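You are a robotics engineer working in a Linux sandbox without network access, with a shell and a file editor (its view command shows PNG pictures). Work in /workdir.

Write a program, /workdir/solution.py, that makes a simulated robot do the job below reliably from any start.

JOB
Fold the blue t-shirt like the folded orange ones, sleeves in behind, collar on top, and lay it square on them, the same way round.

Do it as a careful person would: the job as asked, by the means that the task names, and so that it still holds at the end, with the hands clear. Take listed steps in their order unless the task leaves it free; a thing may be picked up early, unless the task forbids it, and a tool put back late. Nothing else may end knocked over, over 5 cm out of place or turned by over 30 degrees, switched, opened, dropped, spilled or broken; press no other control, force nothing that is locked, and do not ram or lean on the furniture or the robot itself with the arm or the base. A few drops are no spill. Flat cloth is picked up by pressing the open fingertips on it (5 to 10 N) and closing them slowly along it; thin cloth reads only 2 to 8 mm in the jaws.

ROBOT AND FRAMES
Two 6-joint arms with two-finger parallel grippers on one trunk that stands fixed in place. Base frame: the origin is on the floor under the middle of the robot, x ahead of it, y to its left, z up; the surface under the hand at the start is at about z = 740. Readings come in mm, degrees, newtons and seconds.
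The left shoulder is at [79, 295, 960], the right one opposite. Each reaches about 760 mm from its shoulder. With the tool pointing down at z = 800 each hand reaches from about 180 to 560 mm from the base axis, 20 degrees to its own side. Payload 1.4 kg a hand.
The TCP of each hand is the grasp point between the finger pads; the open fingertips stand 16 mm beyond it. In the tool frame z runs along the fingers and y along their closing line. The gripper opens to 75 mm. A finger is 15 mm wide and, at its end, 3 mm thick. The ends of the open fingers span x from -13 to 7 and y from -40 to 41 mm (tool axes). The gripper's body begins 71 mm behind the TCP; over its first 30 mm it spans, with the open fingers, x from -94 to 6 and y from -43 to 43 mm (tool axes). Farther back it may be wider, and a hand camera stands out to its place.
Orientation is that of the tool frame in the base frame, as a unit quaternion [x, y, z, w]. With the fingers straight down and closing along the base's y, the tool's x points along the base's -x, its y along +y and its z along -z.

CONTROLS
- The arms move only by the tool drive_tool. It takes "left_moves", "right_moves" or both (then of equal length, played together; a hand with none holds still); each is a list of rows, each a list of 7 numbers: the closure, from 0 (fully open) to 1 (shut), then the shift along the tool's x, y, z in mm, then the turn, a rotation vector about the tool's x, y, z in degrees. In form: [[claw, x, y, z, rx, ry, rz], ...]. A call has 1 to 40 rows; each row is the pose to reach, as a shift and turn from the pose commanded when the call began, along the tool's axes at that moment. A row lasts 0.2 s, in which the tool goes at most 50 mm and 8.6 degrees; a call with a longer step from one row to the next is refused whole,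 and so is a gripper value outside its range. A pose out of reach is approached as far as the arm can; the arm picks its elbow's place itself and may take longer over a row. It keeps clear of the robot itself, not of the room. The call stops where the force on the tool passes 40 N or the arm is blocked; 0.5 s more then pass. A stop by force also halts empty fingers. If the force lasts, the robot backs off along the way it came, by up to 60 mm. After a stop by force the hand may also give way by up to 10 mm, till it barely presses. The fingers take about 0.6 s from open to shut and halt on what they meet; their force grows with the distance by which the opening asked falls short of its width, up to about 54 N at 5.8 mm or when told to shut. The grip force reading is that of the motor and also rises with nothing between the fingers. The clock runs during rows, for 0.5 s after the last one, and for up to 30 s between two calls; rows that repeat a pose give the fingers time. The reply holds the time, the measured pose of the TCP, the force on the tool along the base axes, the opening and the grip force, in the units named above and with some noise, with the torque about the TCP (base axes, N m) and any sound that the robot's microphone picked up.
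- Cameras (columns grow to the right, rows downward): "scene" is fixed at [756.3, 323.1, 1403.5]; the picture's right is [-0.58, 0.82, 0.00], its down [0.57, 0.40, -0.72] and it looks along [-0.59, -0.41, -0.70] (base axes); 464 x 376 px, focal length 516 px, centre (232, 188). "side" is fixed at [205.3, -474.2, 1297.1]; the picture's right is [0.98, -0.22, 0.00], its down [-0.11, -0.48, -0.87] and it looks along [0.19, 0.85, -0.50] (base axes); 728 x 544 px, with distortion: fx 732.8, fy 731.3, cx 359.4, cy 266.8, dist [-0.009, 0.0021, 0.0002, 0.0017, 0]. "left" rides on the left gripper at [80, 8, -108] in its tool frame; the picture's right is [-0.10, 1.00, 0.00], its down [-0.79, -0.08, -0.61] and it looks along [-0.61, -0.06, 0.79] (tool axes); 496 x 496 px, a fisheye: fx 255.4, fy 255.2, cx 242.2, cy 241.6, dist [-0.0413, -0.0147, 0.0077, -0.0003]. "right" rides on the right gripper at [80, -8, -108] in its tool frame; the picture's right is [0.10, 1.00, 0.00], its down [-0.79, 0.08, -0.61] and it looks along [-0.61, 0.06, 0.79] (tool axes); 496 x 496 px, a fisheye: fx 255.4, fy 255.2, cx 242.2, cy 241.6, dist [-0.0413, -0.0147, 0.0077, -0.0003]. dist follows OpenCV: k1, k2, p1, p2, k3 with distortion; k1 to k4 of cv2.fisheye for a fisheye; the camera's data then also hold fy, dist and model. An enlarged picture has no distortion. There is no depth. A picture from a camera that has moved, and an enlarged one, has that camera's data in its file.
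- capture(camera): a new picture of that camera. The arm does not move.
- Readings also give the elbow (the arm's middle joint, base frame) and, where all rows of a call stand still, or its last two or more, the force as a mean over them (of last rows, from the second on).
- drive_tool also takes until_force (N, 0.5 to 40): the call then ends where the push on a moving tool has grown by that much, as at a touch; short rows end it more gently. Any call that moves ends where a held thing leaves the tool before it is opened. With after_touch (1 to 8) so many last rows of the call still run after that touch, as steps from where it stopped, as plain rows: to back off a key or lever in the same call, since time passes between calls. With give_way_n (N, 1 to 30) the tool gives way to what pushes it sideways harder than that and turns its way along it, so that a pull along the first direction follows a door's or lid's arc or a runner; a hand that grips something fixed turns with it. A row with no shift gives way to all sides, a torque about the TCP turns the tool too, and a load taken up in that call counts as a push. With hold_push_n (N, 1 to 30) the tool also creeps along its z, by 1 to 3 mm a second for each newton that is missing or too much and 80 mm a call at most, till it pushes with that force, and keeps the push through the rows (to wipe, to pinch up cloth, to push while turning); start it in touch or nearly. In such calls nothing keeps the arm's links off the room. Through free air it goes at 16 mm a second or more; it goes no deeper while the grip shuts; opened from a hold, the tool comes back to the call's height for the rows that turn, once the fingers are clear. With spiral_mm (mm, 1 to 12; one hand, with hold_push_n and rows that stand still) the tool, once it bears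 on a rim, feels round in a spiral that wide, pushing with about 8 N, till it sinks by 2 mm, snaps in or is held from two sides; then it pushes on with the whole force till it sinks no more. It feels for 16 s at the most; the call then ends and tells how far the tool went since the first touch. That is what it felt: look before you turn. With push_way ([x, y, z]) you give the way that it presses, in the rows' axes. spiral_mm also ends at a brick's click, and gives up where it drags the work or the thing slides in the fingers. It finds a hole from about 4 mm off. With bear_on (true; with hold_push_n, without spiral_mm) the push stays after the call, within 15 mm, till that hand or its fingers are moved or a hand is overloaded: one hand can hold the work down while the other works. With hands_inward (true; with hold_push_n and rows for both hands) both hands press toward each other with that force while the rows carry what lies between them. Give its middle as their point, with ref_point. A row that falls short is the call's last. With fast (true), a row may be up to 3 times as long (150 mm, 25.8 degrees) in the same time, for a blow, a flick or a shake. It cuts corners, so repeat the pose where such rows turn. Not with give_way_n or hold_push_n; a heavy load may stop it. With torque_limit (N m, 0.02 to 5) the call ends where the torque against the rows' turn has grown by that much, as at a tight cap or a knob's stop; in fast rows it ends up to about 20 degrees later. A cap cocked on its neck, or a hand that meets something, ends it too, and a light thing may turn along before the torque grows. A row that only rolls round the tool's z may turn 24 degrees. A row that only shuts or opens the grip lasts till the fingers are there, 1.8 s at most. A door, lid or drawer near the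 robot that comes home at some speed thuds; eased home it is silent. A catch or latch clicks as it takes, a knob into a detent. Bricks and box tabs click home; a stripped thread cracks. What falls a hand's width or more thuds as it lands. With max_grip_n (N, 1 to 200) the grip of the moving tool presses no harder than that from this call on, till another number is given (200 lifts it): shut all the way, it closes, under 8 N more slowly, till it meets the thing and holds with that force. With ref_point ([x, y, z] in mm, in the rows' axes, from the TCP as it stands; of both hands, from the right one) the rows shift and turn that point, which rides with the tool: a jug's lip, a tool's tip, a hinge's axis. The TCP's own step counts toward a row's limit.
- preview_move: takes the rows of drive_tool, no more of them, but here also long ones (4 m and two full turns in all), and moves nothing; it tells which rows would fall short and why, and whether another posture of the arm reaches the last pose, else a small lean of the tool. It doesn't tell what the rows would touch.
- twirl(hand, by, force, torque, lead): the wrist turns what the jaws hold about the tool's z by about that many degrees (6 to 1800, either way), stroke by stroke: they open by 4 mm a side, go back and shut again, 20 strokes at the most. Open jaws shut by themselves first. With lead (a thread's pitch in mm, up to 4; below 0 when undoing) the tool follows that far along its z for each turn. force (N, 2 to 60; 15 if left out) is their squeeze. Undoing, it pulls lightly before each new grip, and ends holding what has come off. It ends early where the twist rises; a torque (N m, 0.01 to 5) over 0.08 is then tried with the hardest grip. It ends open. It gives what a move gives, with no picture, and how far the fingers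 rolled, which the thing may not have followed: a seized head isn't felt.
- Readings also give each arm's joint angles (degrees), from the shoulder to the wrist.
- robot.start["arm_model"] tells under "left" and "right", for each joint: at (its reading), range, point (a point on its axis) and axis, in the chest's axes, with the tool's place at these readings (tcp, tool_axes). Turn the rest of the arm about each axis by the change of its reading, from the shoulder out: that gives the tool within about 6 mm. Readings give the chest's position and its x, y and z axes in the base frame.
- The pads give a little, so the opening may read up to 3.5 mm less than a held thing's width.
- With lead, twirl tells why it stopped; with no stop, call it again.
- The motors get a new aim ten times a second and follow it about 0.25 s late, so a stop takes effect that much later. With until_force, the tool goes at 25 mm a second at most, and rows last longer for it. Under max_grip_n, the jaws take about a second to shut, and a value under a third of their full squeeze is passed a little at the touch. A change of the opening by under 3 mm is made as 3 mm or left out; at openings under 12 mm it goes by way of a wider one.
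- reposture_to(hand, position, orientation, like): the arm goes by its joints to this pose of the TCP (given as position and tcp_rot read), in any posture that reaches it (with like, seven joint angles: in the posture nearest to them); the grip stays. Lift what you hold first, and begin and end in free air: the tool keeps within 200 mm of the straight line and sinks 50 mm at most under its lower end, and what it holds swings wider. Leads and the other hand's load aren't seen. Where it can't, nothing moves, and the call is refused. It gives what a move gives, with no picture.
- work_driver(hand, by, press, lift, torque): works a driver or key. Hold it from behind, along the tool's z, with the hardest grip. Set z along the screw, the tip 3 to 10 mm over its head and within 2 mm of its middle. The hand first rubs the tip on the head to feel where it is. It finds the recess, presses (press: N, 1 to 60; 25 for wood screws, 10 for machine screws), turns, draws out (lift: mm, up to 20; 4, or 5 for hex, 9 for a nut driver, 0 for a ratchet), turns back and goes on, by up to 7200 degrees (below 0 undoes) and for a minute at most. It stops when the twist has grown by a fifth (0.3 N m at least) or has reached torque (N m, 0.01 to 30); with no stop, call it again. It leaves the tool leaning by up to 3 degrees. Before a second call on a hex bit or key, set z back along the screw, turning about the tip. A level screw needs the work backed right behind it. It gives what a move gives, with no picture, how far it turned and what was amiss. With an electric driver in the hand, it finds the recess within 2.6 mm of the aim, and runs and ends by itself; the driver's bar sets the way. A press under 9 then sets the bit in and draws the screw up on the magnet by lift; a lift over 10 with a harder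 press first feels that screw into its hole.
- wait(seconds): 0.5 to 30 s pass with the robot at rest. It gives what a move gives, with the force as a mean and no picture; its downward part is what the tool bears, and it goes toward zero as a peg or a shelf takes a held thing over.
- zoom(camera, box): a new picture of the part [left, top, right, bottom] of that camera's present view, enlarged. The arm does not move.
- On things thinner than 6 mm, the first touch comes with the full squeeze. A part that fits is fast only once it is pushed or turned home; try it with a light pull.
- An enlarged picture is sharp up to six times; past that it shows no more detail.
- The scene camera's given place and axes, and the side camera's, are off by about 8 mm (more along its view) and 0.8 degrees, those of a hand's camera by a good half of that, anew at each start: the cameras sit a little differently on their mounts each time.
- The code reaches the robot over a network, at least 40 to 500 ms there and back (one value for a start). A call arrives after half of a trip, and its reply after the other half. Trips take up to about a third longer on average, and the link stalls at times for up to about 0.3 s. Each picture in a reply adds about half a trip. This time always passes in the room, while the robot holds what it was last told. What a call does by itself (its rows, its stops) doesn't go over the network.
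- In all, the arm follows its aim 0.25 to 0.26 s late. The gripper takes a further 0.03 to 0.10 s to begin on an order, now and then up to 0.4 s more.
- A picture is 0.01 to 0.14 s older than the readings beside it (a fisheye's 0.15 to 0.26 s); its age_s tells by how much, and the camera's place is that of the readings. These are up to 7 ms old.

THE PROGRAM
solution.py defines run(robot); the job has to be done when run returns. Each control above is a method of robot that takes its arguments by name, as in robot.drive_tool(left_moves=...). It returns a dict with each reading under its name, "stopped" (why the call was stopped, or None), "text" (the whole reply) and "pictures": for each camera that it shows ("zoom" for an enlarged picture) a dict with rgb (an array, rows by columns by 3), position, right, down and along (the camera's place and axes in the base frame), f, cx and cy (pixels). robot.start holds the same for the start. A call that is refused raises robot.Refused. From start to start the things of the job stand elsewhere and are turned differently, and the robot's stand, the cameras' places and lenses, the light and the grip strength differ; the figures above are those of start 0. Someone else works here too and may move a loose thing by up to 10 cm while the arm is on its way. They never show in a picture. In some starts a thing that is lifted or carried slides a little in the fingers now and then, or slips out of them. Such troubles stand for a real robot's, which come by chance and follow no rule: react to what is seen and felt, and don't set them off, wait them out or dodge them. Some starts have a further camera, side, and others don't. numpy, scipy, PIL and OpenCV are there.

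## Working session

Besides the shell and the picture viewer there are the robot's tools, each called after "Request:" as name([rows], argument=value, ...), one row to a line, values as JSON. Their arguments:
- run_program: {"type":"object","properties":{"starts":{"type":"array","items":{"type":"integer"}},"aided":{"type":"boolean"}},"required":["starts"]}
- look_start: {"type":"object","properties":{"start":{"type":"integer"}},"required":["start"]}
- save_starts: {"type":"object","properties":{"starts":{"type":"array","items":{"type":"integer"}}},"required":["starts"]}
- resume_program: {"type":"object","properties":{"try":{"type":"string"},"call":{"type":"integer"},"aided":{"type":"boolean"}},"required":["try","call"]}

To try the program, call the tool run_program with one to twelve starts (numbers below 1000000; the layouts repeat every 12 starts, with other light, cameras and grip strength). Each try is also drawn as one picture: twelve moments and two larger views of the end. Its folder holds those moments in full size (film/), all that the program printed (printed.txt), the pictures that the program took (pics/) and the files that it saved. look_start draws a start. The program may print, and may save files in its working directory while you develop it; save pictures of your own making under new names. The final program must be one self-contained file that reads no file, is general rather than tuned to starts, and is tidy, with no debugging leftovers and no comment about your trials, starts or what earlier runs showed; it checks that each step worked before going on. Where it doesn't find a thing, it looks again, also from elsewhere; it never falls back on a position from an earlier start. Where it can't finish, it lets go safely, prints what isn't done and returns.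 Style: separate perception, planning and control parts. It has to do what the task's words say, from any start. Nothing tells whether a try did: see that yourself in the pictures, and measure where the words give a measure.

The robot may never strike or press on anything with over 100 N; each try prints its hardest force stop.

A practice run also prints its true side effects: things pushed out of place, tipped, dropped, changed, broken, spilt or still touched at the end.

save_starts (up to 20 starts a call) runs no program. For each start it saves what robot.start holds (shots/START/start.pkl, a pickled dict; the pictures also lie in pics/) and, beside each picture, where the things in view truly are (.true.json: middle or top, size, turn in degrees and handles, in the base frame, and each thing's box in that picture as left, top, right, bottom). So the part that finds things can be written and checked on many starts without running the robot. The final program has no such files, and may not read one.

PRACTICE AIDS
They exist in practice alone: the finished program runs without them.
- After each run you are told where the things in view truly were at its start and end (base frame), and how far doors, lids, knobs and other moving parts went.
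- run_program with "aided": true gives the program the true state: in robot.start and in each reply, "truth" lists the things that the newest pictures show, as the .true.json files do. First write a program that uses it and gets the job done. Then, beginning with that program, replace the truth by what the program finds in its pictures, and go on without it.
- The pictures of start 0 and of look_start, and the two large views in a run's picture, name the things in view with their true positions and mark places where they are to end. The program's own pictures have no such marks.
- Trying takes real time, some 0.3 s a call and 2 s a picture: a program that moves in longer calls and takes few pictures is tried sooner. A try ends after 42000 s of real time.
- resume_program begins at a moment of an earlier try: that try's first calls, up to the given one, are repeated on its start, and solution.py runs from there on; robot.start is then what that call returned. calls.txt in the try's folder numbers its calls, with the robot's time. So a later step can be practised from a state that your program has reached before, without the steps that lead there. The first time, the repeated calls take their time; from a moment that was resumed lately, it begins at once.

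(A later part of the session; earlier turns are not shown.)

```bash
cd /workdir && cat src/f_steps.py
```

```text
# ======================================================================================
# Planning: where to take hold of the shirt, and where to lay it
# ======================================================================================

# Distances of the two long folds from the shirt's middle. They close in toward the hem, which ends
# underneath and widens a little while it hangs.
HEM_FOLD, TOP_FOLD, SEAM = 94.0, 105.0, 152.0
INSET, SIDE_INSET = 20.0, 16.0
STACK_LIFT, STACK_OVERSHOOT = 85.0, 10.0


@dataclass
class Hold:
    """Two spots by which to hang the shirt. In a lengthwise hold the first is on the hem."""
    kind: str
    cost: float
    spots: np.ndarray
    closings: tuple
    hang: float = 440.0
    body: np.ndarray = None  # in a lengthwise hold, the way from the held line to the shirt's middle
    slack: bool = True  # whether there may be cloth to pull out between the spots

    @property
    def lengthwise(self):
        return self.body is not None

    @property
    def width(self):
        return NARROW if self.lengthwise else WIDE


def lengthwise_holds(lie):
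    """Along a fold line or a side seam: hung from these, the rest of the shirt falls straight."""
    for side, (hem, top) in itertools.product((1, -1), itertools.product((HEM_FOLD, SEAM), (TOP_FOLD, SEAM))):
        ends, misses = lie.line(side * hem, side * top)
        way, on_fold = unit(ends[1] - ends[0]), SEAM not in (hem, top)
        if norm(ends[1] - ends[0]) > 280:
            cost = (0.0 if on_fold else 1.5) + np.maximum(misses - 8, 0).sum() / 18 + 3.5 * (1 - lie.wing(side))
            yield Hold("fold" if on_fold else "seam", cost, ends + np.outer([INSET, -INSET], way), (bearing(way) + 90,) * 2,
                       SLEEVE_TIP[0] + (hem + 3 * top) / 4 - 22, -side * lie.spread.across, misses.max() > 15 or not on_fold)


def corner_holds(lie):
    """By two of the shirt's own corners, which lets fall what is turned in at the other end."""
    hem, tip, shoulder_ = (HEM_CORNER, 135.0), (SLEEVE_TIP, 197.0), (SHOULDER, 240.0)
    collar_in, hem_in = lie.miss((0.0, 440.0)) > 15, lie.miss((0.0, 15.0)) > 15
    pairs = [("side", 4.2, 430, (hem, side), (tip, side)) for side in (1, -1)]
    pairs += [("hem", 4.0 if collar_in else 7.0, 450, (hem, 1), (hem, -1)),
              ("shoulders", 3.5 if hem_in else 4.5, 410, (shoulder_, 1), (shoulder_, -1)),
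              ("sleeves", 5.5, 370, (tip, 1), (tip, -1))]
    for kind, cost, hang, *ends in pairs:
        tips = np.array([np.multiply(point, [side, 1]) for (point, _), side in ends])
        inward = np.array([heading(way) * [side, 1] for (_, way), side in ends])
        spots = lie.spread.on_table(tips + 28 * inward)
        if lie.survey.shape.outside(spots).max() < -4:
            yield Hold(kind, cost + np.maximum(lie.miss(tips) - 10, 0).sum() / 15, spots,
                       tuple(bearing(spots - lie.spread.on_table(tips)) + 90), hang)


def outline_holds(survey, laid):
    """By two corners of the outline. What hung lowest, or juts out sharply, is likely a corner of the shirt."""
    corners = survey.corners()
    tips = np.array([corner.tip for corner in corners])
    worth = np.clip((np.array([corner.sharpness for corner in corners]) - 50) / 90, 0, 1)
    depth = abs((tips - laid.middle) @ heading(laid.angle)) if laid else np.zeros(len(tips))
    worth = np.maximum(worth, 1.3 * (depth / max(depth.max(), 120)) ** 4)
    for i, j in itertools.combinations(range(len(corners)), 2):
        apart, same_line = norm(tips[i] - tips[j]), laid is not None and max(depth[i], depth[j]) < 90
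        if apart > 130:
            yield Hold("outline", 9.0 - worth[i] - worth[j] - min(apart, 420) / 200 + 2.0 * same_line,
                       np.array([corners[k].tip + 28 * corners[k].inward for k in (i, j)]),
                       tuple(bearing(corners[k].inward) + 90 for k in (i, j)))


def second_fold(lie):
    """The spots and the way to the body for the second long fold, if the first is made and the rest lies well."""
    if not (lie.known and lie.survey.face_up):
        return None
    side, heights = max((1, -1), key=lie.wing), np.linspace(40, 400, 10)
    edge = np.array([lie.survey.shape.stretch(lie.spread.on_table((0, v)), -side * lie.spread.across)[1] for v in heights])
    line = np.polyfit(heights, edge, 1)
    hem, top = np.polyval(line, [0, top_edge(TOP_FOLD)])
    ends, misses = lie.line(side * (2 * HEM_FOLD - hem), side * (2 * TOP_FOLD - top))
    flaws = [abs(edge - np.polyval(line, heights)).max() / 14, abs(hem - HEM_FOLD) / 28, abs(top - TOP_FOLD) / 18,
             lie.panel_flaw(-side * 75, side * 115) / 18, misses.max() / 22, (1 - lie.wing(side)) / 0.35]
    print('flaws', np.round(flaws, 2), round(hem), round(top))  # DEV
    if max(flaws) > 1:
        return None
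    return ends + np.outer([INSET, -INSET], unit(ends[1] - ends[0])), -side * lie.spread.across


def trailed(way, pull, distance, box):
    """Which way a garment's edge leads once it has been drawn so far in the direction `pull`."""
    arm = box.length / 2 - GRIP / 2
    pivot = arm + (box.length ** 2 + box.width ** 2) / (13 * arm)
    return pull + 2 * np.degrees(np.arctan(np.tan(np.radians(wrap(way - pull)) / 2) * np.exp(-distance / pivot)))


def leading_with(box, turn):
    """The box as it is towed: its length runs toward the edge that lies `turn` (quarter turns, in degrees) from its top."""
    sides = (box.width, box.length) if turn % 180 else (box.length, box.width)
    return Rectangle(box.centre, box.angle + turn, *sides)


def cheapest(costs, extra, limit=200):
    """The index at which the costs, with an `extra` cost that is dear to reckon, are least, and that total."""
    best = (int(np.argmin(costs)), np.inf)
    for index in np.argsort(costs)[:limit]:
        if costs[index] >= best[1]:
            break
        best = min(best, (index, costs[index] + extra(index)), key=lambda found: found[1])
    return best


@dataclass
class Lay:
    """Where the hands end when they lay the cloth, and how far ahead of that they begin."""
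    span: Span
    travel: float
    cost: float


@dataclass
class Tow:
    """One hand's pinch on an edge, and the stops through which it draws it."""
    hand: str
    pose: np.ndarray
    stops: list


class Planner:
    """Chooses poses and places so that each step is in reach and leaves the next one in reach."""

    def __init__(self, space):
        self.space, self.table = space, space.calibration.table
        self.reach = functools.lru_cache(None)(functools.partial(Reach, Space(space.calibration)))
        self._halving_cost = functools.lru_cache(None)(self._halving_cost)

    def home(self):
        """A good place to lay the shirt, however it is held."""
        return self.lay(Hold("any", 0.0, None, None), 400.0, 1)

    @staticmethod
    def _spans(gap, turns, step):
        angle, x, y = (a.ravel() for a in np.meshgrid(turns, np.arange(80.0, 720, step), np.arange(-640.0, 641, step)))
        return Span(np.c_[x, y], angle, gap)

    def _overhang(self, points, margin=10.0):
        return (np.maximum(self.table.outside(points) + margin, 0) / 50) ** 2

    def _crowding(self, boxes, margin=25.0):
        pile = self.space.pile
        gap = np.minimum(pile.outside(boxes.corners()).min(0), boxes.outside(pile.corners()[:, None]).min(0))
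        return (np.maximum(margin - np.minimum(gap, pile.outside(boxes.centre)), 0) / 16) ** 2

    def _lay_costs(self, spans, trail, hang, yaws):
        """For each span, the cost and the travel of laying there; `yaws` gives a hand's choice of yaws at a place."""
        def cost(height, ahead):
            return sum(self.reach(height).cost(hand, place, *yaws(hand, place))
                       for hand in HANDS for place in [spans.place(hand, trail * ahead)])

        travels = hang + np.array([25.0, 0, -25, -55, -90, -130])
        starts = np.array([cost(50 * round(hang / 50 + 0.4), travel) + (max(hang + 25 - travel, 0) / 55) ** 2 for travel in travels])
        cloth = Rectangle(spans.moved(trail * 0.37 * hang).middle, spans.angle, 0.84 * hang, spans.gap + 30)
        swept = Rectangle(spans.moved(trail * (hang / 2 - 35)).middle, spans.angle, hang + 70, spans.gap + 50)
        costs = cost(12, 0) + cost(12, -55) + starts.min(0) + self._overhang(cloth.corners()).sum(0) + self._crowding(swept)
        return costs, trail * travels[starts.argmin(0)]

    def _pinch_costs(self, spans, *closings):
        return sum(self.reach(0).cost(hand, place, *(closing + turn for closing in closings for turn in (90, -90)))
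                   + 4 * self._overhang(place, 25) for hand in HANDS for place in [spans.place(hand)])

    def lay(self, hold, gap, trail, collar=None):
        """Where to lay the held shirt; with `collar`, the hand at that end, this makes the first long fold."""
        spans = self._spans(gap, np.arange(-60.0, 61, 5), 20)
        if hold.lengthwise:
            costs, travels = self._lay_costs(spans, trail, hold.hang, lambda *_: (spans.angle + 90, spans.angle - 90))
            beyond = hold.hang - SLEEVE_TIP[0] + TOP_FOLD - (15 if collar else 0)
            costs += self._pinch_costs(spans.moved(trail * beyond, 425 - gap), spans.angle)
        else:
            costs, travels = self._lay_costs(spans, trail, hold.hang, lambda hand, place: [outward(hand, place)])
            costs += 0.3 * self._pinch_costs(spans.moved(trail * 300, 400 - gap), *(spans.angle + np.c_[[0, 45, 90, 135]]))
        if collar:
            middles, ups = spans.moved(trail * (TOP_FOLD - GRIP)).middle, spans.angle + 90 * SIDE[collar]
            index, cost = cheapest(costs, lambda i: min(self.halving_cost(middles[i], ups[i]), 4.0), 1500)
        else:
            index, cost = costs.argmin(), costs.min()
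        return Lay(spans.pick(index), travels[index], cost)

    def spreading(self, lie, holds, start):
        """The first of these holds that is in reach: it, the poses that pinch it, its lay, and the hand at the collar
        if this makes the first long fold."""
        for hold in holds:
            for cost, poses, lay, collar in sorted(self._ways_to_hold(hold, lie.survey.face_up), key=lambda way: way[0]):
                route = Route(self.space, start)
                add_pinches(route, poses, hold.width)
                add_carry(route, lay.span.moved(0.45 * lay.travel), hold.hang + 70, QUICK)
                add_lay(route, lay.span, lay.travel, hold.hang, 12)
                if route.possible():
                    return hold, poses, lay, collar
        raise Unreachable("no hold on the shirt is in reach")

    def _ways_to_hold(self, hold, face_up):
        play = 20 if hold.lengthwise else 60
        for order in ([0, 1], [1, 0]):
            spots, closings = hold.spots[order], np.array(hold.closings)[order]
            span = Span.between(*spots)
            if abs(wrap(span.angle)) > 125 or not self.space.together(spots, closings, play)[1]:
                continue
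            trail, collar = 1, None
            if hold.lengthwise:
                trail = np.sign(hold.body @ heading(span.angle)) * (1 if face_up else -1)
                collar = HANDS[order.index(1)] if hold.kind == "fold" and face_up else None
            lay = self.lay(hold, max(span.gap + 8, 400), trail, collar)
            turn = wrap(lay.span.angle - span.angle)
            wishes = [outward(hand, lay.span.place(hand, min(lay.travel / 2, 0))) for hand in HANDS]
            if hold.lengthwise:
                wishes = [wish + wrap(lay.span.angle + 90 - wish, 180) for wish in wishes]
            cost, poses = self.space.together(spots, closings, play, np.array(wishes) - turn)
            if poses:
                lay.span = replace(lay.span, gap=span.gap + 8, yaws=Span.held_by(poses).yaws, limit=105 if hold.lengthwise else 50)
                yield cost + lay.cost + abs(turn) / 90, poses, lay, collar

    def tucking(self, spots, body):
        """The poses that pinch the second long fold, and which way of their span the body lies."""
        ways = [self.space.together(spots[order] + GRIP * body, [bearing(body)] * 2, 20, slide=GRIP * body)
                for order in ([0, 1], [1, 0]) if abs(wrap(Span.between(*spots[order]).angle)) < 110]
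        _, poses = min(ways, key=lambda way: way[0])
        if not poses:
            raise Unreachable("the second long fold is out of reach")
        return poses, np.sign(body @ heading(Span.held_by(poses).angle))

    def halving_poses(self, span):
        places = [span.place(hand) for hand in HANDS]
        if self.table.outside(places).max() > -20:
            return np.inf, None
        return self.space.together(places, [span.angle] * 2, 20)

    def halving_cost(self, middle, up):
        """The cost of pinching across a strip at `middle`, with some room for it lying a little elsewhere."""
        return self._halving_cost(*np.round(middle / 20).astype(int).tolist(), int(round(wrap(up) / 5)))

    def _halving_cost(self, x, y, up):
        return self.halving_poses(Span(20.0 * np.array([x, y]), 5.0 * up, HEM_FOLD + TOP_FOLD - 2 * SIDE_INSET - 10))[0]

    def halving(self, span, width, start):
        """The poses that pinch across the strip at this span, and its lay; nothing if that is out of reach."""
        cost, poses = self.halving_poses(span)
        if cost > 6:
            return None
        lay = self.packet_lay(Span.held_by(poses), width)
        route = Route(self.space, start)
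        add_pinches(route, poses, NARROW)
        add_halving(route, lay)
        return (poses, lay) if route.possible() else None

    def packet_lay(self, held, width):
        """Where to lay the shirt that hangs by its middle, so that it can be drawn onto the pile from there."""
        spans = replace(self._spans(held.gap - 8, np.arange(-100.0, 101, 5), 20), yaws=held.yaws)
        yaws = dict(zip(HANDS, held.yaws))
        costs, travels = self._lay_costs(spans, 1, HALF_HANG, lambda hand, place: [
            natural_yaw(hand, place, spans.angle + yaws[hand], spans.limit)])
        for hand in HANDS:
            off = wrap(spans.angle + yaws[hand] - outward(hand, spans.place(hand)))
            costs += (np.maximum(abs(off) - spans.limit, 0) / 25) ** 2
        packets = Rectangle(spans.moved(FOLDED_LENGTH / 2 - GRIP).middle, spans.angle, FOLDED_LENGTH, width)
        near = np.nonzero(costs < costs.min() + 8)[0]
        costs = costs[near] + np.minimum(self.stacking_cost(packets.pick(near)), 6)

        def tightness(index):
            poses = spans.pick(near[index]).poses(self.space, 15)
            return max(8 - self.space.margins(np.array([poses[hand] for hand in HANDS])).min(), 0) ** 2 / 16

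        index, cost = cheapest(costs, tightness, 400)
        return Lay(spans.pick(near[index]), travels[near[index]], cost)

    def _hitch_cost(self, hand, hitch, way):
        return np.maximum(*(self.reach(0).cost(hand, hitch + out * heading(way), way + 90, way - 90) for out in (0, GRIP)))

    def _stackings(self, packets):
        """The ways to draw packets onto the pile by a side: the cost, the hand and the stops of each."""
        for turn in (90, -90):
            box, goal = leading_with(packets, turn), leading_with(self.space.pile, turn)
            hitch, end = box.point(box.length / 2 - GRIP, 0), goal.point(box.length / 2 - GRIP + STACK_OVERSHOOT, 0)
            reach = {hand: self._hitch_cost(hand, hitch, box.angle) + self.reach(55).cost(
                hand, end + 55 * goal.along, *(goal.angle + np.array([[75], [105], [-75], [-105]]))) for hand in HANDS}
            room = (np.maximum(self.space.pile.outside(hitch) * -1 + 130, 0) / 25) ** 2 + 4 * self._overhang(hitch, 40)
            for aside in np.arange(-90.0, 91, 10):
                bend = end - 160 * goal.along + aside * left_of(goal.along)
                stops, slip = [(hitch, box.angle)], 0.0
                for place in (bend, end):
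                    pull, (last, way) = bearing(place - stops[-1][0]), stops[-1]
                    slip = np.maximum(slip, abs(wrap(pull - way)))
                    stops.append((place, trailed(way, pull, norm(place - last), box)))
                cost = room + (slip / 35) ** 2 + (wrap(stops[-1][1] - goal.angle) / 2.5) ** 2 + norm(bend - hitch) / 160
                for hand in HANDS:
                    yield cost + reach[hand], hand, stops

    def stacking_cost(self, packets):
        return np.min([cost for cost, _, _ in self._stackings(packets)], 0)

    def stacking(self, packet):
        """The tow that takes the packet up onto the pile, its leading corners lifted clear of the pile's edge."""
        _, hand, stops = min(self._stackings(replace(packet, centre=packet.centre[None])), key=lambda way: way[0][0])
        places, ways = np.vstack([place for place, _ in stops]), np.unwrap(np.hstack([way for _, way in stops]), period=360)
        marks = np.r_[0.0, np.cumsum(norm(np.diff(places, axis=0)))]
        run = np.unique(np.r_[0, 30, 70, marks[1:], marks[-1] - 130, marks[-1] - 60])
        heights = np.interp(run, [0, 30, 70, marks[-1] - 130, marks[-1] - 60, marks[-1]],
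                            [0, 45, STACK_LIFT, STACK_LIFT, PILE_HEIGHT + 22, PILE_HEIGHT + 14])
        path = np.stack([np.interp(run, marks, track) for track in places.T], 1)
        return self._tow(hand, list(zip(path, heights, np.interp(run, marks, ways))))

    def haul(self, garment, edges, next_cost):
        """The straight tow along the table, by one of these edges, that leaves the garment best for the next step."""
        options = []
        for turn in edges:
            box = leading_with(garment, turn)
            arm = box.length / 2 - GRIP
            hitch = box.point(arm, 0)
            off, distance = (a.ravel() for a in np.meshgrid(np.arange(-90.0, 91, 7.5), np.arange(30.0, 451, 30)))
            costs = distance / 300 + (off / 60) ** 2
            for share in (0.5, 1.0):
                end = hitch + share * distance[:, None] * heading(box.angle + off)
                way = trailed(box.angle, box.angle + off, share * distance, box)
                moved = Rectangle(end - arm * heading(way), way, box.length, box.width)
                costs += self._crowding(moved) / 2 + self._overhang(moved.corners(), -40).sum(0) / 4
            for hand in HANDS:
                reach = (self._hitch_cost(hand, hitch[None], box.angle)
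                         + self.reach(12).cost(hand, end + 55 * heading(way), *(way + np.array([[60], [90], [120], [-60], [-90], [-120]]))))
                index, cost = cheapest(costs + reach, lambda i: next_cost(leading_with(moved.pick(i), -turn)))
                options.append((cost, hand, hitch, box.angle, off[index], distance[index], box))
        cost, hand, hitch, way, off, distance, box = min(options, key=lambda option: option[0])
        if cost == np.inf:
            raise Unreachable("the shirt cannot be drawn to where both hands reach it")
        return self._tow(hand, [(hitch + run * heading(way + off), 16.0, trailed(way, way + off, run, box))
                                for run in distance * np.array([0, 0.1, 0.4, 0.7, 1])])

    def _tow(self, hand, stops):
        (hitch, _, way), (end, _, last_way) = stops[0], stops[-1]
        wish = outward(hand, (hitch + end) / 2) - wrap(last_way - way) / 2
        stance = self.space.stance(hand, hitch, way, 20, wish + wrap(way + 90 - wish, 180), -GRIP * heading(way))
        if not len(stance.costs):
            raise Unreachable("the edge of the shirt is out of reach")
        return Tow(hand, stance.poses[0], stops)
```

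```bash
cd /workdir && cat src/h_job.py src/c_survey.py src/c_tshirt.py
```

```text
# ======================================================================================
# The job. Each step looks whether the one before it worked, acts, and names the step that follows.
# ======================================================================================

MAX_STEPS = 22


class Job:
    def __init__(self, robot):
        self.calibration = Calibration(robot.start)
        self.arms = Arms(robot, self.calibration)
        self.space = self.arms.space
        self.planner = self.laid = None
        self.whereabouts = np.array([450.0, 0.0])
        self.kinds = []

    def do(self):
        self.get_bearings()
        self.go_on(self.spread)

    def go_on(self, step):
        failures = 0
        for _ in range(MAX_STEPS):
            try:
                step, failures = step(), 0
            except (Failure, self.arms.robot.Refused) as trouble:
                print(f"{step.__name__}: {trouble}")
                self.set_down()
                failures += 1
                if failures > 1:
                    step = self.spread
            if step is None:
                return
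        raise Failure("the shirt is not folded and stacked")

    # ---- Looking ----

    def take_pictures(self, poses):
        with self.arms.route() as route:
            route.move({hand: poses.get(hand, survey_pose(hand, self.whereabouts)) for hand in HANDS}, QUICK)
            route.pause(2)
        return [self.arms.picture(hand) for hand in poses]

    def sweep(self):
        return [picture for joints in SWEEP
                for picture in self.take_pictures({hand: pose_at(hand, np.array(joints, float)) for hand in HANDS})]

    def search(self, colour, heights, pictures=None):
        """Roughly where the garment of this colour is, from the picture of a sweep that shows the most of it."""
        surveys = [Survey([picture], self.calibration.table, colour, heights) for picture in pictures or self.sweep()]
        found = [survey for survey in surveys if survey.found]
        if not found:
            raise Failure(f"nothing {colour.__name__} is on the table")
        return np.median([survey.centre for survey in found], axis=0)

    def get_bearings(self):
        pictures = self.sweep()
        if self.calibration.fit(pictures) < 0.6 and self.calibration.fit(self.sweep()) < 0.4:
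            raise Failure("the table's edges are not clear")
        self.arms.take_bearings()
        pictures = [self.calibration.locate(picture) for picture in pictures]
        self.whereabouts = self.search(Picture.blue, FLAT, pictures)
        self.look_at_pile(self.search(Picture.orange, PILED, pictures))

    def survey(self, poses, colour, heights):
        pictures = self.take_pictures(poses)
        survey = Survey(pictures, self.calibration.table, colour, heights)
        if survey.found:
            outline = at_height(survey.outline, heights[-1])
            pictures += [self.arms.picture(picture.hand, picture.box_around(outline)) for picture in pictures]
            survey = Survey(pictures, self.calibration.table, colour, heights)
        return survey

    def overlook(self, place):
        near = min(HANDS, key=lambda hand: norm(place - shoulder(hand)[:2]))
        return {near: overlook_pose(self.space, near, place)}

    def look_at_pile(self, place):
        for _ in range(3):
            survey = self.survey(self.overlook(place), Picture.orange, PILED)
            if survey.found and survey.face_up and not survey.cut_off:
                known = self.space.pile
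                self.space.pile = Rectangle.around(survey.outline).facing(survey.centre - survey.print_centre)
                if not known or norm(known.centre - self.space.pile.centre) > 20:
                    self.planner = Planner(self.space)
                return
            place = survey.centre if survey.found else self.search(Picture.orange, PILED)
        raise Failure("the pile of orange shirts was not found")

    def look_at_shirt(self, heights=FLAT):
        for attempt in range(3):
            poses = {} if heights == STACKED else {hand: survey_pose(hand, self.whereabouts) for hand in HANDS}
            if attempt == 1 or not poses:
                poses.update(self.overlook(self.whereabouts))
            survey = self.survey(poses, Picture.blue, heights)
            self.whereabouts = survey.centre if survey.found else self.search(Picture.blue, FLAT)
            if survey.found and (attempt == 2 or not survey.cut_off):
                return survey
        raise Failure("the blue shirt was not found")

    # ---- Handling ----

    def pinch(self, poses, width, slide=(0.0, 0.0)):
        with self.arms.route() as route:
            (add_pinches if len(poses) > 1 else add_pinch)(route, poses, width, slide)
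        if not all(self.arms.holds_cloth(hand) for hand in poses):
            raise Failure("a pinch came up empty")

    def pull_taut(self, span, height):
        """Spread the hands till they lag behind their aim; returns the length of the cloth between them."""
        gap = span.gap
        while span.gap - gap < 24 and span.gap < 600:
            span = span.moved(wider=55)
            try:
                with self.arms.route() as route:
                    route.move(span.poses(self.space, height), BRISK)
                    route.pause(1)
            except Unreachable:
                break
            gap = norm(self.arms.pose("left")[:3] - self.arms.pose("right")[:3])
        return gap - 8

    def tow(self, tow):
        self.pinch({tow.hand: tow.pose}, NARROW, -(GRIP - 3) * heading(tow.stops[0][2]))
        with self.arms.route() as route:
            add_tow(route, tow.hand, tow.stops)
        self.whereabouts = tow.stops[-1][0] - 100 * heading(tow.stops[-1][2])

    def set_down(self):
        """After a mishap: lay on the table whatever still hangs from a hand, open the jaws and lift them."""
        for _ in range(3):
            self.arms.take_bearings()
            holding = [hand for hand in HANDS if self.arms.holds_cloth(hand) and self.arms.pose(hand)[2] > TABLE_Z + 100]
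            try:
                with self.arms.route() as route:
                    route.jaws([hand for hand in HANDS if hand not in holding], OPENING)
                    route.pause(2)
                    if holding:
                        add_lowering(route, holding[-1], self.planner.home)
                        self.whereabouts = self.planner.home.span.moved(150).middle
                    route.move({hand: lifted(route.end(hand), max(TABLE_Z + 130 - route.end(hand)[2], 0)) for hand in HANDS}, BRISK)
                return
            except Failure as trouble:
                print(f"letting go: {trouble}")
        self.arms.open_jaws()

    # ---- Steps ----

    def spread(self, survey=None):
        """Hang the shirt from both hands, shake it and lay it out; from a fold line, this makes the first long fold."""
        lie = Lie(survey or self.look_at_shirt())
        holds = list(outline_holds(lie.survey, self.laid))
        if lie.known:
            holds += [*lengthwise_holds(lie), *corner_holds(lie)]
        holds.sort(key=lambda hold: hold.cost + 0.5 * self.kinds[-4:].count(hold.kind) * (hold.kind != "outline"))
        hold, poses, lay, collar = self.planner.spreading(lie, holds, self.arms.row)
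        self.kinds.append(hold.kind)
        self.laid = None
        self.pinch(poses, hold.width)
        hanging, height = lay.span.moved(0.45 * lay.travel, -12), hold.hang + 70
        with self.arms.route() as route:
            add_carry(route, hanging, height, QUICK)
        if hold.slack:
            hanging = replace(hanging, gap=self.pull_taut(hanging, height) - 10)
            found = self.planner.lay(hold, hanging.gap + 10, np.sign(lay.travel), collar)
            lay = replace(found, span=replace(found.span, yaws=lay.span.yaws, limit=lay.span.limit))
        with self.arms.route() as route:
            route.move(hanging.poses(self.space, height), BRISK)
            add_shakes(route, hanging, height)
            add_lay(route, lay.span, lay.travel, hold.hang, 8 if hold.lengthwise else 13)
        self.laid, self.whereabouts = lay.span, lay.span.moved(0.45 * lay.travel).middle
        return self.tuck if collar else self.spread

    def tuck(self):
        """Fold the second side in behind, which leaves a strip."""
        survey = self.look_at_shirt()
        fold = second_fold(Lie(survey))
        if fold is None:
            return self.spread(survey)
        poses, way = self.planner.tucking(*fold)
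        self.laid = None
        self.pinch(poses, NARROW, GRIP * fold[1])
        with self.arms.route() as route:
            add_tuck(route, Span.held_by(poses), way)
        return self.halve

    def halve(self):
        """Lift the strip by its middle and lay it with the lower half underneath."""
        survey = self.look_at_shirt(FOLDED)
        strip = survey.face_up and survey.box(survey.print_centre - survey.centre)
        if not strip or not is_neat(survey, strip, (440, 505), (170, 232), 18):
            return self.spread(survey)
        middle = strip.point(strip.local(survey.outline)[:, 0].max() - FOLDED_LENGTH, 0)
        across = left_of(strip.along)
        edges = survey.shape.stretch(middle, across) + [SIDE_INSET, -SIDE_INSET]
        plan = self.planner.halving(Span.between(*(middle + edges[::-1, None] * across)), strip.width + 15, self.arms.row)
        if not plan:
            self.tow(self.planner.haul(strip, (0, 180), lambda moved: self.planner.halving_cost(moved.centre, moved.angle)))
            return self.halve
        poses, lay = plan
        self.pinch(poses, NARROW)
        with self.arms.route() as route:
            add_halving(route, lay)
        self.whereabouts = lay.span.moved(HALF_HANG / 2).middle
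        return self.stack

    def stack(self):
        """Draw the folded shirt up onto the pile."""
        self.look_at_pile(self.space.pile.centre)
        survey = self.look_at_shirt(FOLDED)
        packet = survey.face_up and survey.box(survey.centre - survey.print_centre)
        if not packet or not is_neat(survey, packet, (205, 280), (175, 260), 30):
            return self.spread(survey)
        cost = lambda moved: self.planner.stacking_cost(replace(moved, centre=moved.centre[None]))[0]
        if cost(packet) > 6:
            self.tow(self.planner.haul(packet, (90, -90, 180), cost))
            return self.stack
        self.tow(self.planner.stacking(packet))
        return self.inspect

    def inspect(self):
        self.whereabouts = self.space.pile.centre
        survey = self.look_at_shirt(STACKED)
        survey.box(self.space.pile.along)


def is_neat(survey, box, lengths, widths, ragged):
    return (lengths[0] < box.length < lengths[1] and widths[0] < box.width < widths[1]
            and box.outside(survey.outline).max() < ragged)


def run(robot):
    job = Job(robot)
    try:
        job.do()
        print("The blue shirt lies folded on the pile.")
    except (Failure, robot.Refused) as trouble:
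        job.set_down()
        print(f"Not done: {trouble}")


# ======================================================================================
# Perception: garments seen from above
# ======================================================================================

CELL = 2.5
PILE_HEIGHT = 41.0
# Heights above the table between which a garment's edge is widest.
FLAT, FOLDED, PILED, STACKED = (5.0,), (6.0, 14.0), (12.0, 32.0), (PILE_HEIGHT + 6.0, PILE_HEIGHT + 14.0)


def resample(loop, step):
    """Points at even steps along a closed outline."""
    loop = np.vstack([loop, loop[:1]])
    length = np.r_[0.0, np.cumsum(norm(np.diff(loop, axis=0)))]
    places = np.linspace(0, length[-1], max(int(length[-1] / step), 8), endpoint=False)
    return np.stack([np.interp(places, length, loop[:, k]) for k in range(2)], 1)


def polygon_area(loop):
    return 0.5 * (left_of(loop) * np.roll(loop, -1, 0)).sum()


class Shape:
    """A patch on a grid that tells how far any point lies outside it; negative inside."""

    def __init__(self, grid, mask):
        self.grid = grid
        self.distance = grid.cell * np.where(mask, 0.5 - ndimage.distance_transform_edt(mask),
                                             ndimage.distance_transform_edt(~mask) - 0.5)

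    def outside(self, points):
        cells = self.grid.to_cells(np.reshape(points, (-1, 2)))
        found = ndimage.map_coordinates(self.distance, cells.T[::-1], order=1, mode="nearest")
        return found.reshape(np.shape(points)[:-1])

    def stretch(self, point, way):
        """From where to where the line through `point` runs over the patch; nothing if it misses."""
        steps = np.arange(-650.0, 650.0)
        inside = steps[self.outside(point + steps[:, None] * way) < 0]
        return inside[[0, -1]] if len(inside) else np.zeros(2)


@dataclass
class Corner:
    """A place where the cloth's outline juts out."""
    tip: np.ndarray
    inward: np.ndarray
    sharpness: float


class Survey:
    """What several pictures together show of the garment of one colour."""

    def __init__(self, pictures, table, colour, heights):
        corners = table.corners()
        self.grid = grid = Grid(np.maximum(corners.min(0) - 60, [-250, -1100]),
                                np.minimum(corners.max(0) + 60, [1100, 1100]), CELL)
        covered, bare, yellow = np.zeros((3, *grid.shape))
        for picture in pictures:
            cloth = colour(picture)
            printed = picture.print_on(cloth)
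            cloth = shrink(grow(picture.to_blurred_edge(cloth) | shrink(printed, 1), 2), 2)
            hidden = grow(shrink((picture.robot() | picture.white()) & ~cloth, 2), 4)
            for height in heights:
                pixels = grid.pixels(picture, TABLE_Z + height)
                covered += sample(cloth, pixels) > 0.5
                bare += sample(~cloth & ~hidden, pixels) > 0.5
            yellow += sample(printed, pixels) > 0.5
        mask = (covered > 0) & (bare == 0) & (table.outside(grid.points) < (50 if heights == FLAT else 0))
        self._describe(ndimage.binary_fill_holes(largest_patch(grow(shrink(mask, 1), 1))), yellow > 0)
        self.cut_off = (grow(self.mask, 2) & (covered + bare == 0)).sum() > 20

    def _describe(self, mask, yellow):
        self.mask, printed = mask, mask & yellow
        self.area, self.print_area = mask.sum() * CELL ** 2, printed.sum() * CELL ** 2
        self.print_centre = self.grid.points[printed].mean(0) if printed.any() else None
        self.found = self.area > 8000
        if self.found:
            outline = self.grid.to_world(outer_contour(mask))
            outline = resample(ndimage.gaussian_filter1d(outline, 1.0, axis=0, mode="wrap"), 4.0)
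            self.outline = outline if polygon_area(outline) > 0 else outline[::-1]
            self.centre = self.grid.points[mask].mean(0)
            self.shape = Shape(self.grid, mask)

    @property
    def face_up(self):
        return self.print_area > 2500

    def corners(self, span=10):
        ahead = unit(np.roll(self.outline, -span, 0) - self.outline)
        behind = unit(self.outline - np.roll(self.outline, span, 0))
        turn = np.degrees(np.arctan2((left_of(behind) * ahead).sum(1), (behind * ahead).sum(1)))
        peaks = (turn > 30) & (turn == ndimage.maximum_filter1d(turn, 2 * span - 3, mode="wrap"))
        return [Corner(self.outline[i], unit(ahead[i] - behind[i]), turn[i]) for i in np.nonzero(peaks)[0]]

    def box(self, up):
        """The rectangle that follows the outline most closely, its length running toward `up`."""
        rough = Rectangle.around(self.outline).facing(up)
        x = least_squares(lambda x: Rectangle(x[:2], *x[2:]).outside(self.outline),
                          np.r_[rough.centre, rough.angle, rough.length - 5, rough.width - 5],
                          loss="soft_l1", f_scale=3.0).x
        return Rectangle(x[:2], *x[2:])


# The shirt spread out, in its own axes: u runs across it, v from the hem to the collar.
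HEM_CORNER, ARMPIT, CUFF, SLEEVE_TIP = (171.0, 0.0), (171.0, 278.0), (207.0, 288.0), (257.0, 363.0)
SHOULDER, COLLAR_SIDE, NAPE, PRINT = (163.0, 424.0), (52.0, 467.0), (30.0, 455.0), (0.0, 305.0)
HALF_SHIRT = np.array([HEM_CORNER, ARMPIT, CUFF, SLEEVE_TIP, SHOULDER, COLLAR_SIDE, NAPE])
SHIRT = np.vstack([HALF_SHIRT, HALF_SHIRT[::-1] * [-1, 1]])
SHIRT_MIDDLE = np.array([0.0, 240.0])


def filled(grid, *polygons):
    image = np.zeros(grid.shape, np.uint8)
    for polygon in polygons:
        cv2.fillPoly(image, [np.round(grid.to_cells(polygon) * 16).astype(np.int32)], 1, shift=4)
    return image > 0


@dataclass
class Spread:
    """The shirt lying flat, its middle at `origin` and its collar toward `angle`."""
    origin: np.ndarray
    angle: float
    score: float = 0.0

    @property
    def up(self):
        return heading(self.angle)

    @property
    def across(self):
        return -left_of(self.up)

    def on_table(self, own):
        return self.origin + (np.asarray(own, float) - SHIRT_MIDDLE) @ np.array([self.across, self.up])

    def own(self, points):
        return SHIRT_MIDDLE + (points - self.origin) @ np.array([self.across, self.up]).T


SHIRT_GRID = Grid((-600, -400), (600, 900), CELL)


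def fit_spread(survey):
    """The flat shirt that covers the cloth and shares the most of its outline."""
    shirt = Shape(SHIRT_GRID, filled(SHIRT_GRID, SHIRT))
    rim, outline = resample(SHIRT, 10.0), survey.outline[::3]
    field, stamp = Grid(survey.centre - 560, survey.centre + 560, 8.0), Grid((-340, -340), (348, 348), 8.0)
    distance = survey.shape.outside(field.points)
    near, edge = np.exp(-(distance / 12) ** 2).astype(np.float32), (abs(distance) < 4).astype(np.float32)
    guesses = []
    for angle in range(0, 360, 5):
        beyond = shirt.outside(Spread(np.zeros(2), angle).own(stamp.points))
        gain = cv2.matchTemplate(near, (abs(beyond) < 4).astype(np.float32), cv2.TM_CCORR)
        loss = cv2.matchTemplate(edge, np.clip(beyond / 20 - 0.5, 0, 1.5).astype(np.float32), cv2.TM_CCORR)
        _, score, _, cell = cv2.minMaxLoc(gain - loss)
        guesses.append(Spread(field.to_world(cell) + 340, angle, score))
    scores = np.array([guess.score for guess in guesses])
    peaks = [g for g, top in zip(guesses, ndimage.maximum_filter1d(scores, 5, mode="wrap")) if g.score == top]

    def misses(x):
        spread = Spread(x[:2], x[2])
        return survey.shape.outside(spread.on_table(rim)), np.maximum(shirt.outside(spread.own(outline)), 0)

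    fits = []
    for guess in sorted(peaks, key=lambda guess: -guess.score)[:6]:
        x = least_squares(lambda x: np.concatenate(misses(x)), np.r_[guess.origin, guess.angle], loss="arctan",
                          f_scale=9.0, x_scale=[4, 4, 1], max_nfev=20).x
        off_rim, uncovered = misses(x)
        spread = Spread(x[:2], x[2], 10.0 * np.exp(-(off_rim / 8) ** 2).sum()
                        - 12.0 * np.clip(uncovered / 20 - 0.5, 0, 1.5).sum())
        if survey.print_area > 2000:
            spread.score -= 6.0 * np.clip(norm(spread.on_table(PRINT) - survey.print_centre) - 25, 0, 80)
        fits.append(spread)
    return max(fits, key=lambda spread: spread.score)


def top_edge(u):
    return np.interp(abs(u), *np.array([NAPE, COLLAR_SIDE, SHOULDER, SLEEVE_TIP]).T)


class Lie:
    """How the shirt lies: the flat shirt that fits it best, and where the cloth falls short of that."""

    def __init__(self, survey):
        self.survey, self.spread = survey, fit_spread(survey)
        self.known = self.spread.score > 400

    def miss(self, own):
        """How far these points of the flat shirt lie outside the cloth."""
        return self.survey.shape.outside(self.spread.on_table(own))

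    def line(self, hem, top):
        """Where the line from u = `hem` on the hem to u = `top` on the top edge truly ends, and how far off."""
        ends = self.spread.on_table([(hem, 0.0), (top, top_edge(top))])
        way = unit(ends[1] - ends[0])
        found = ends[0] + self.survey.shape.stretch(ends[0], way)[:, None] * way
        return found, norm(found - ends)

    def wing(self, side):
        """The share of the sleeve and flank on this side that lies spread out."""
        wing = SHIRT_GRID.points[filled(SHIRT_GRID, SHIRT) & (side * SHIRT_GRID.points[..., 0] > 115)]
        return np.mean(self.miss(wing[::7]) < 5)

    def panel_flaw(self, low, high):
        """By how much the hem or the top edge is out of place between u = `low` and u = `high`."""
        u = np.linspace(low, high, 25)
        return max(np.percentile(abs(self.miss(np.c_[u, v])), 90) for v in (0 * u, top_edge(u)))
```

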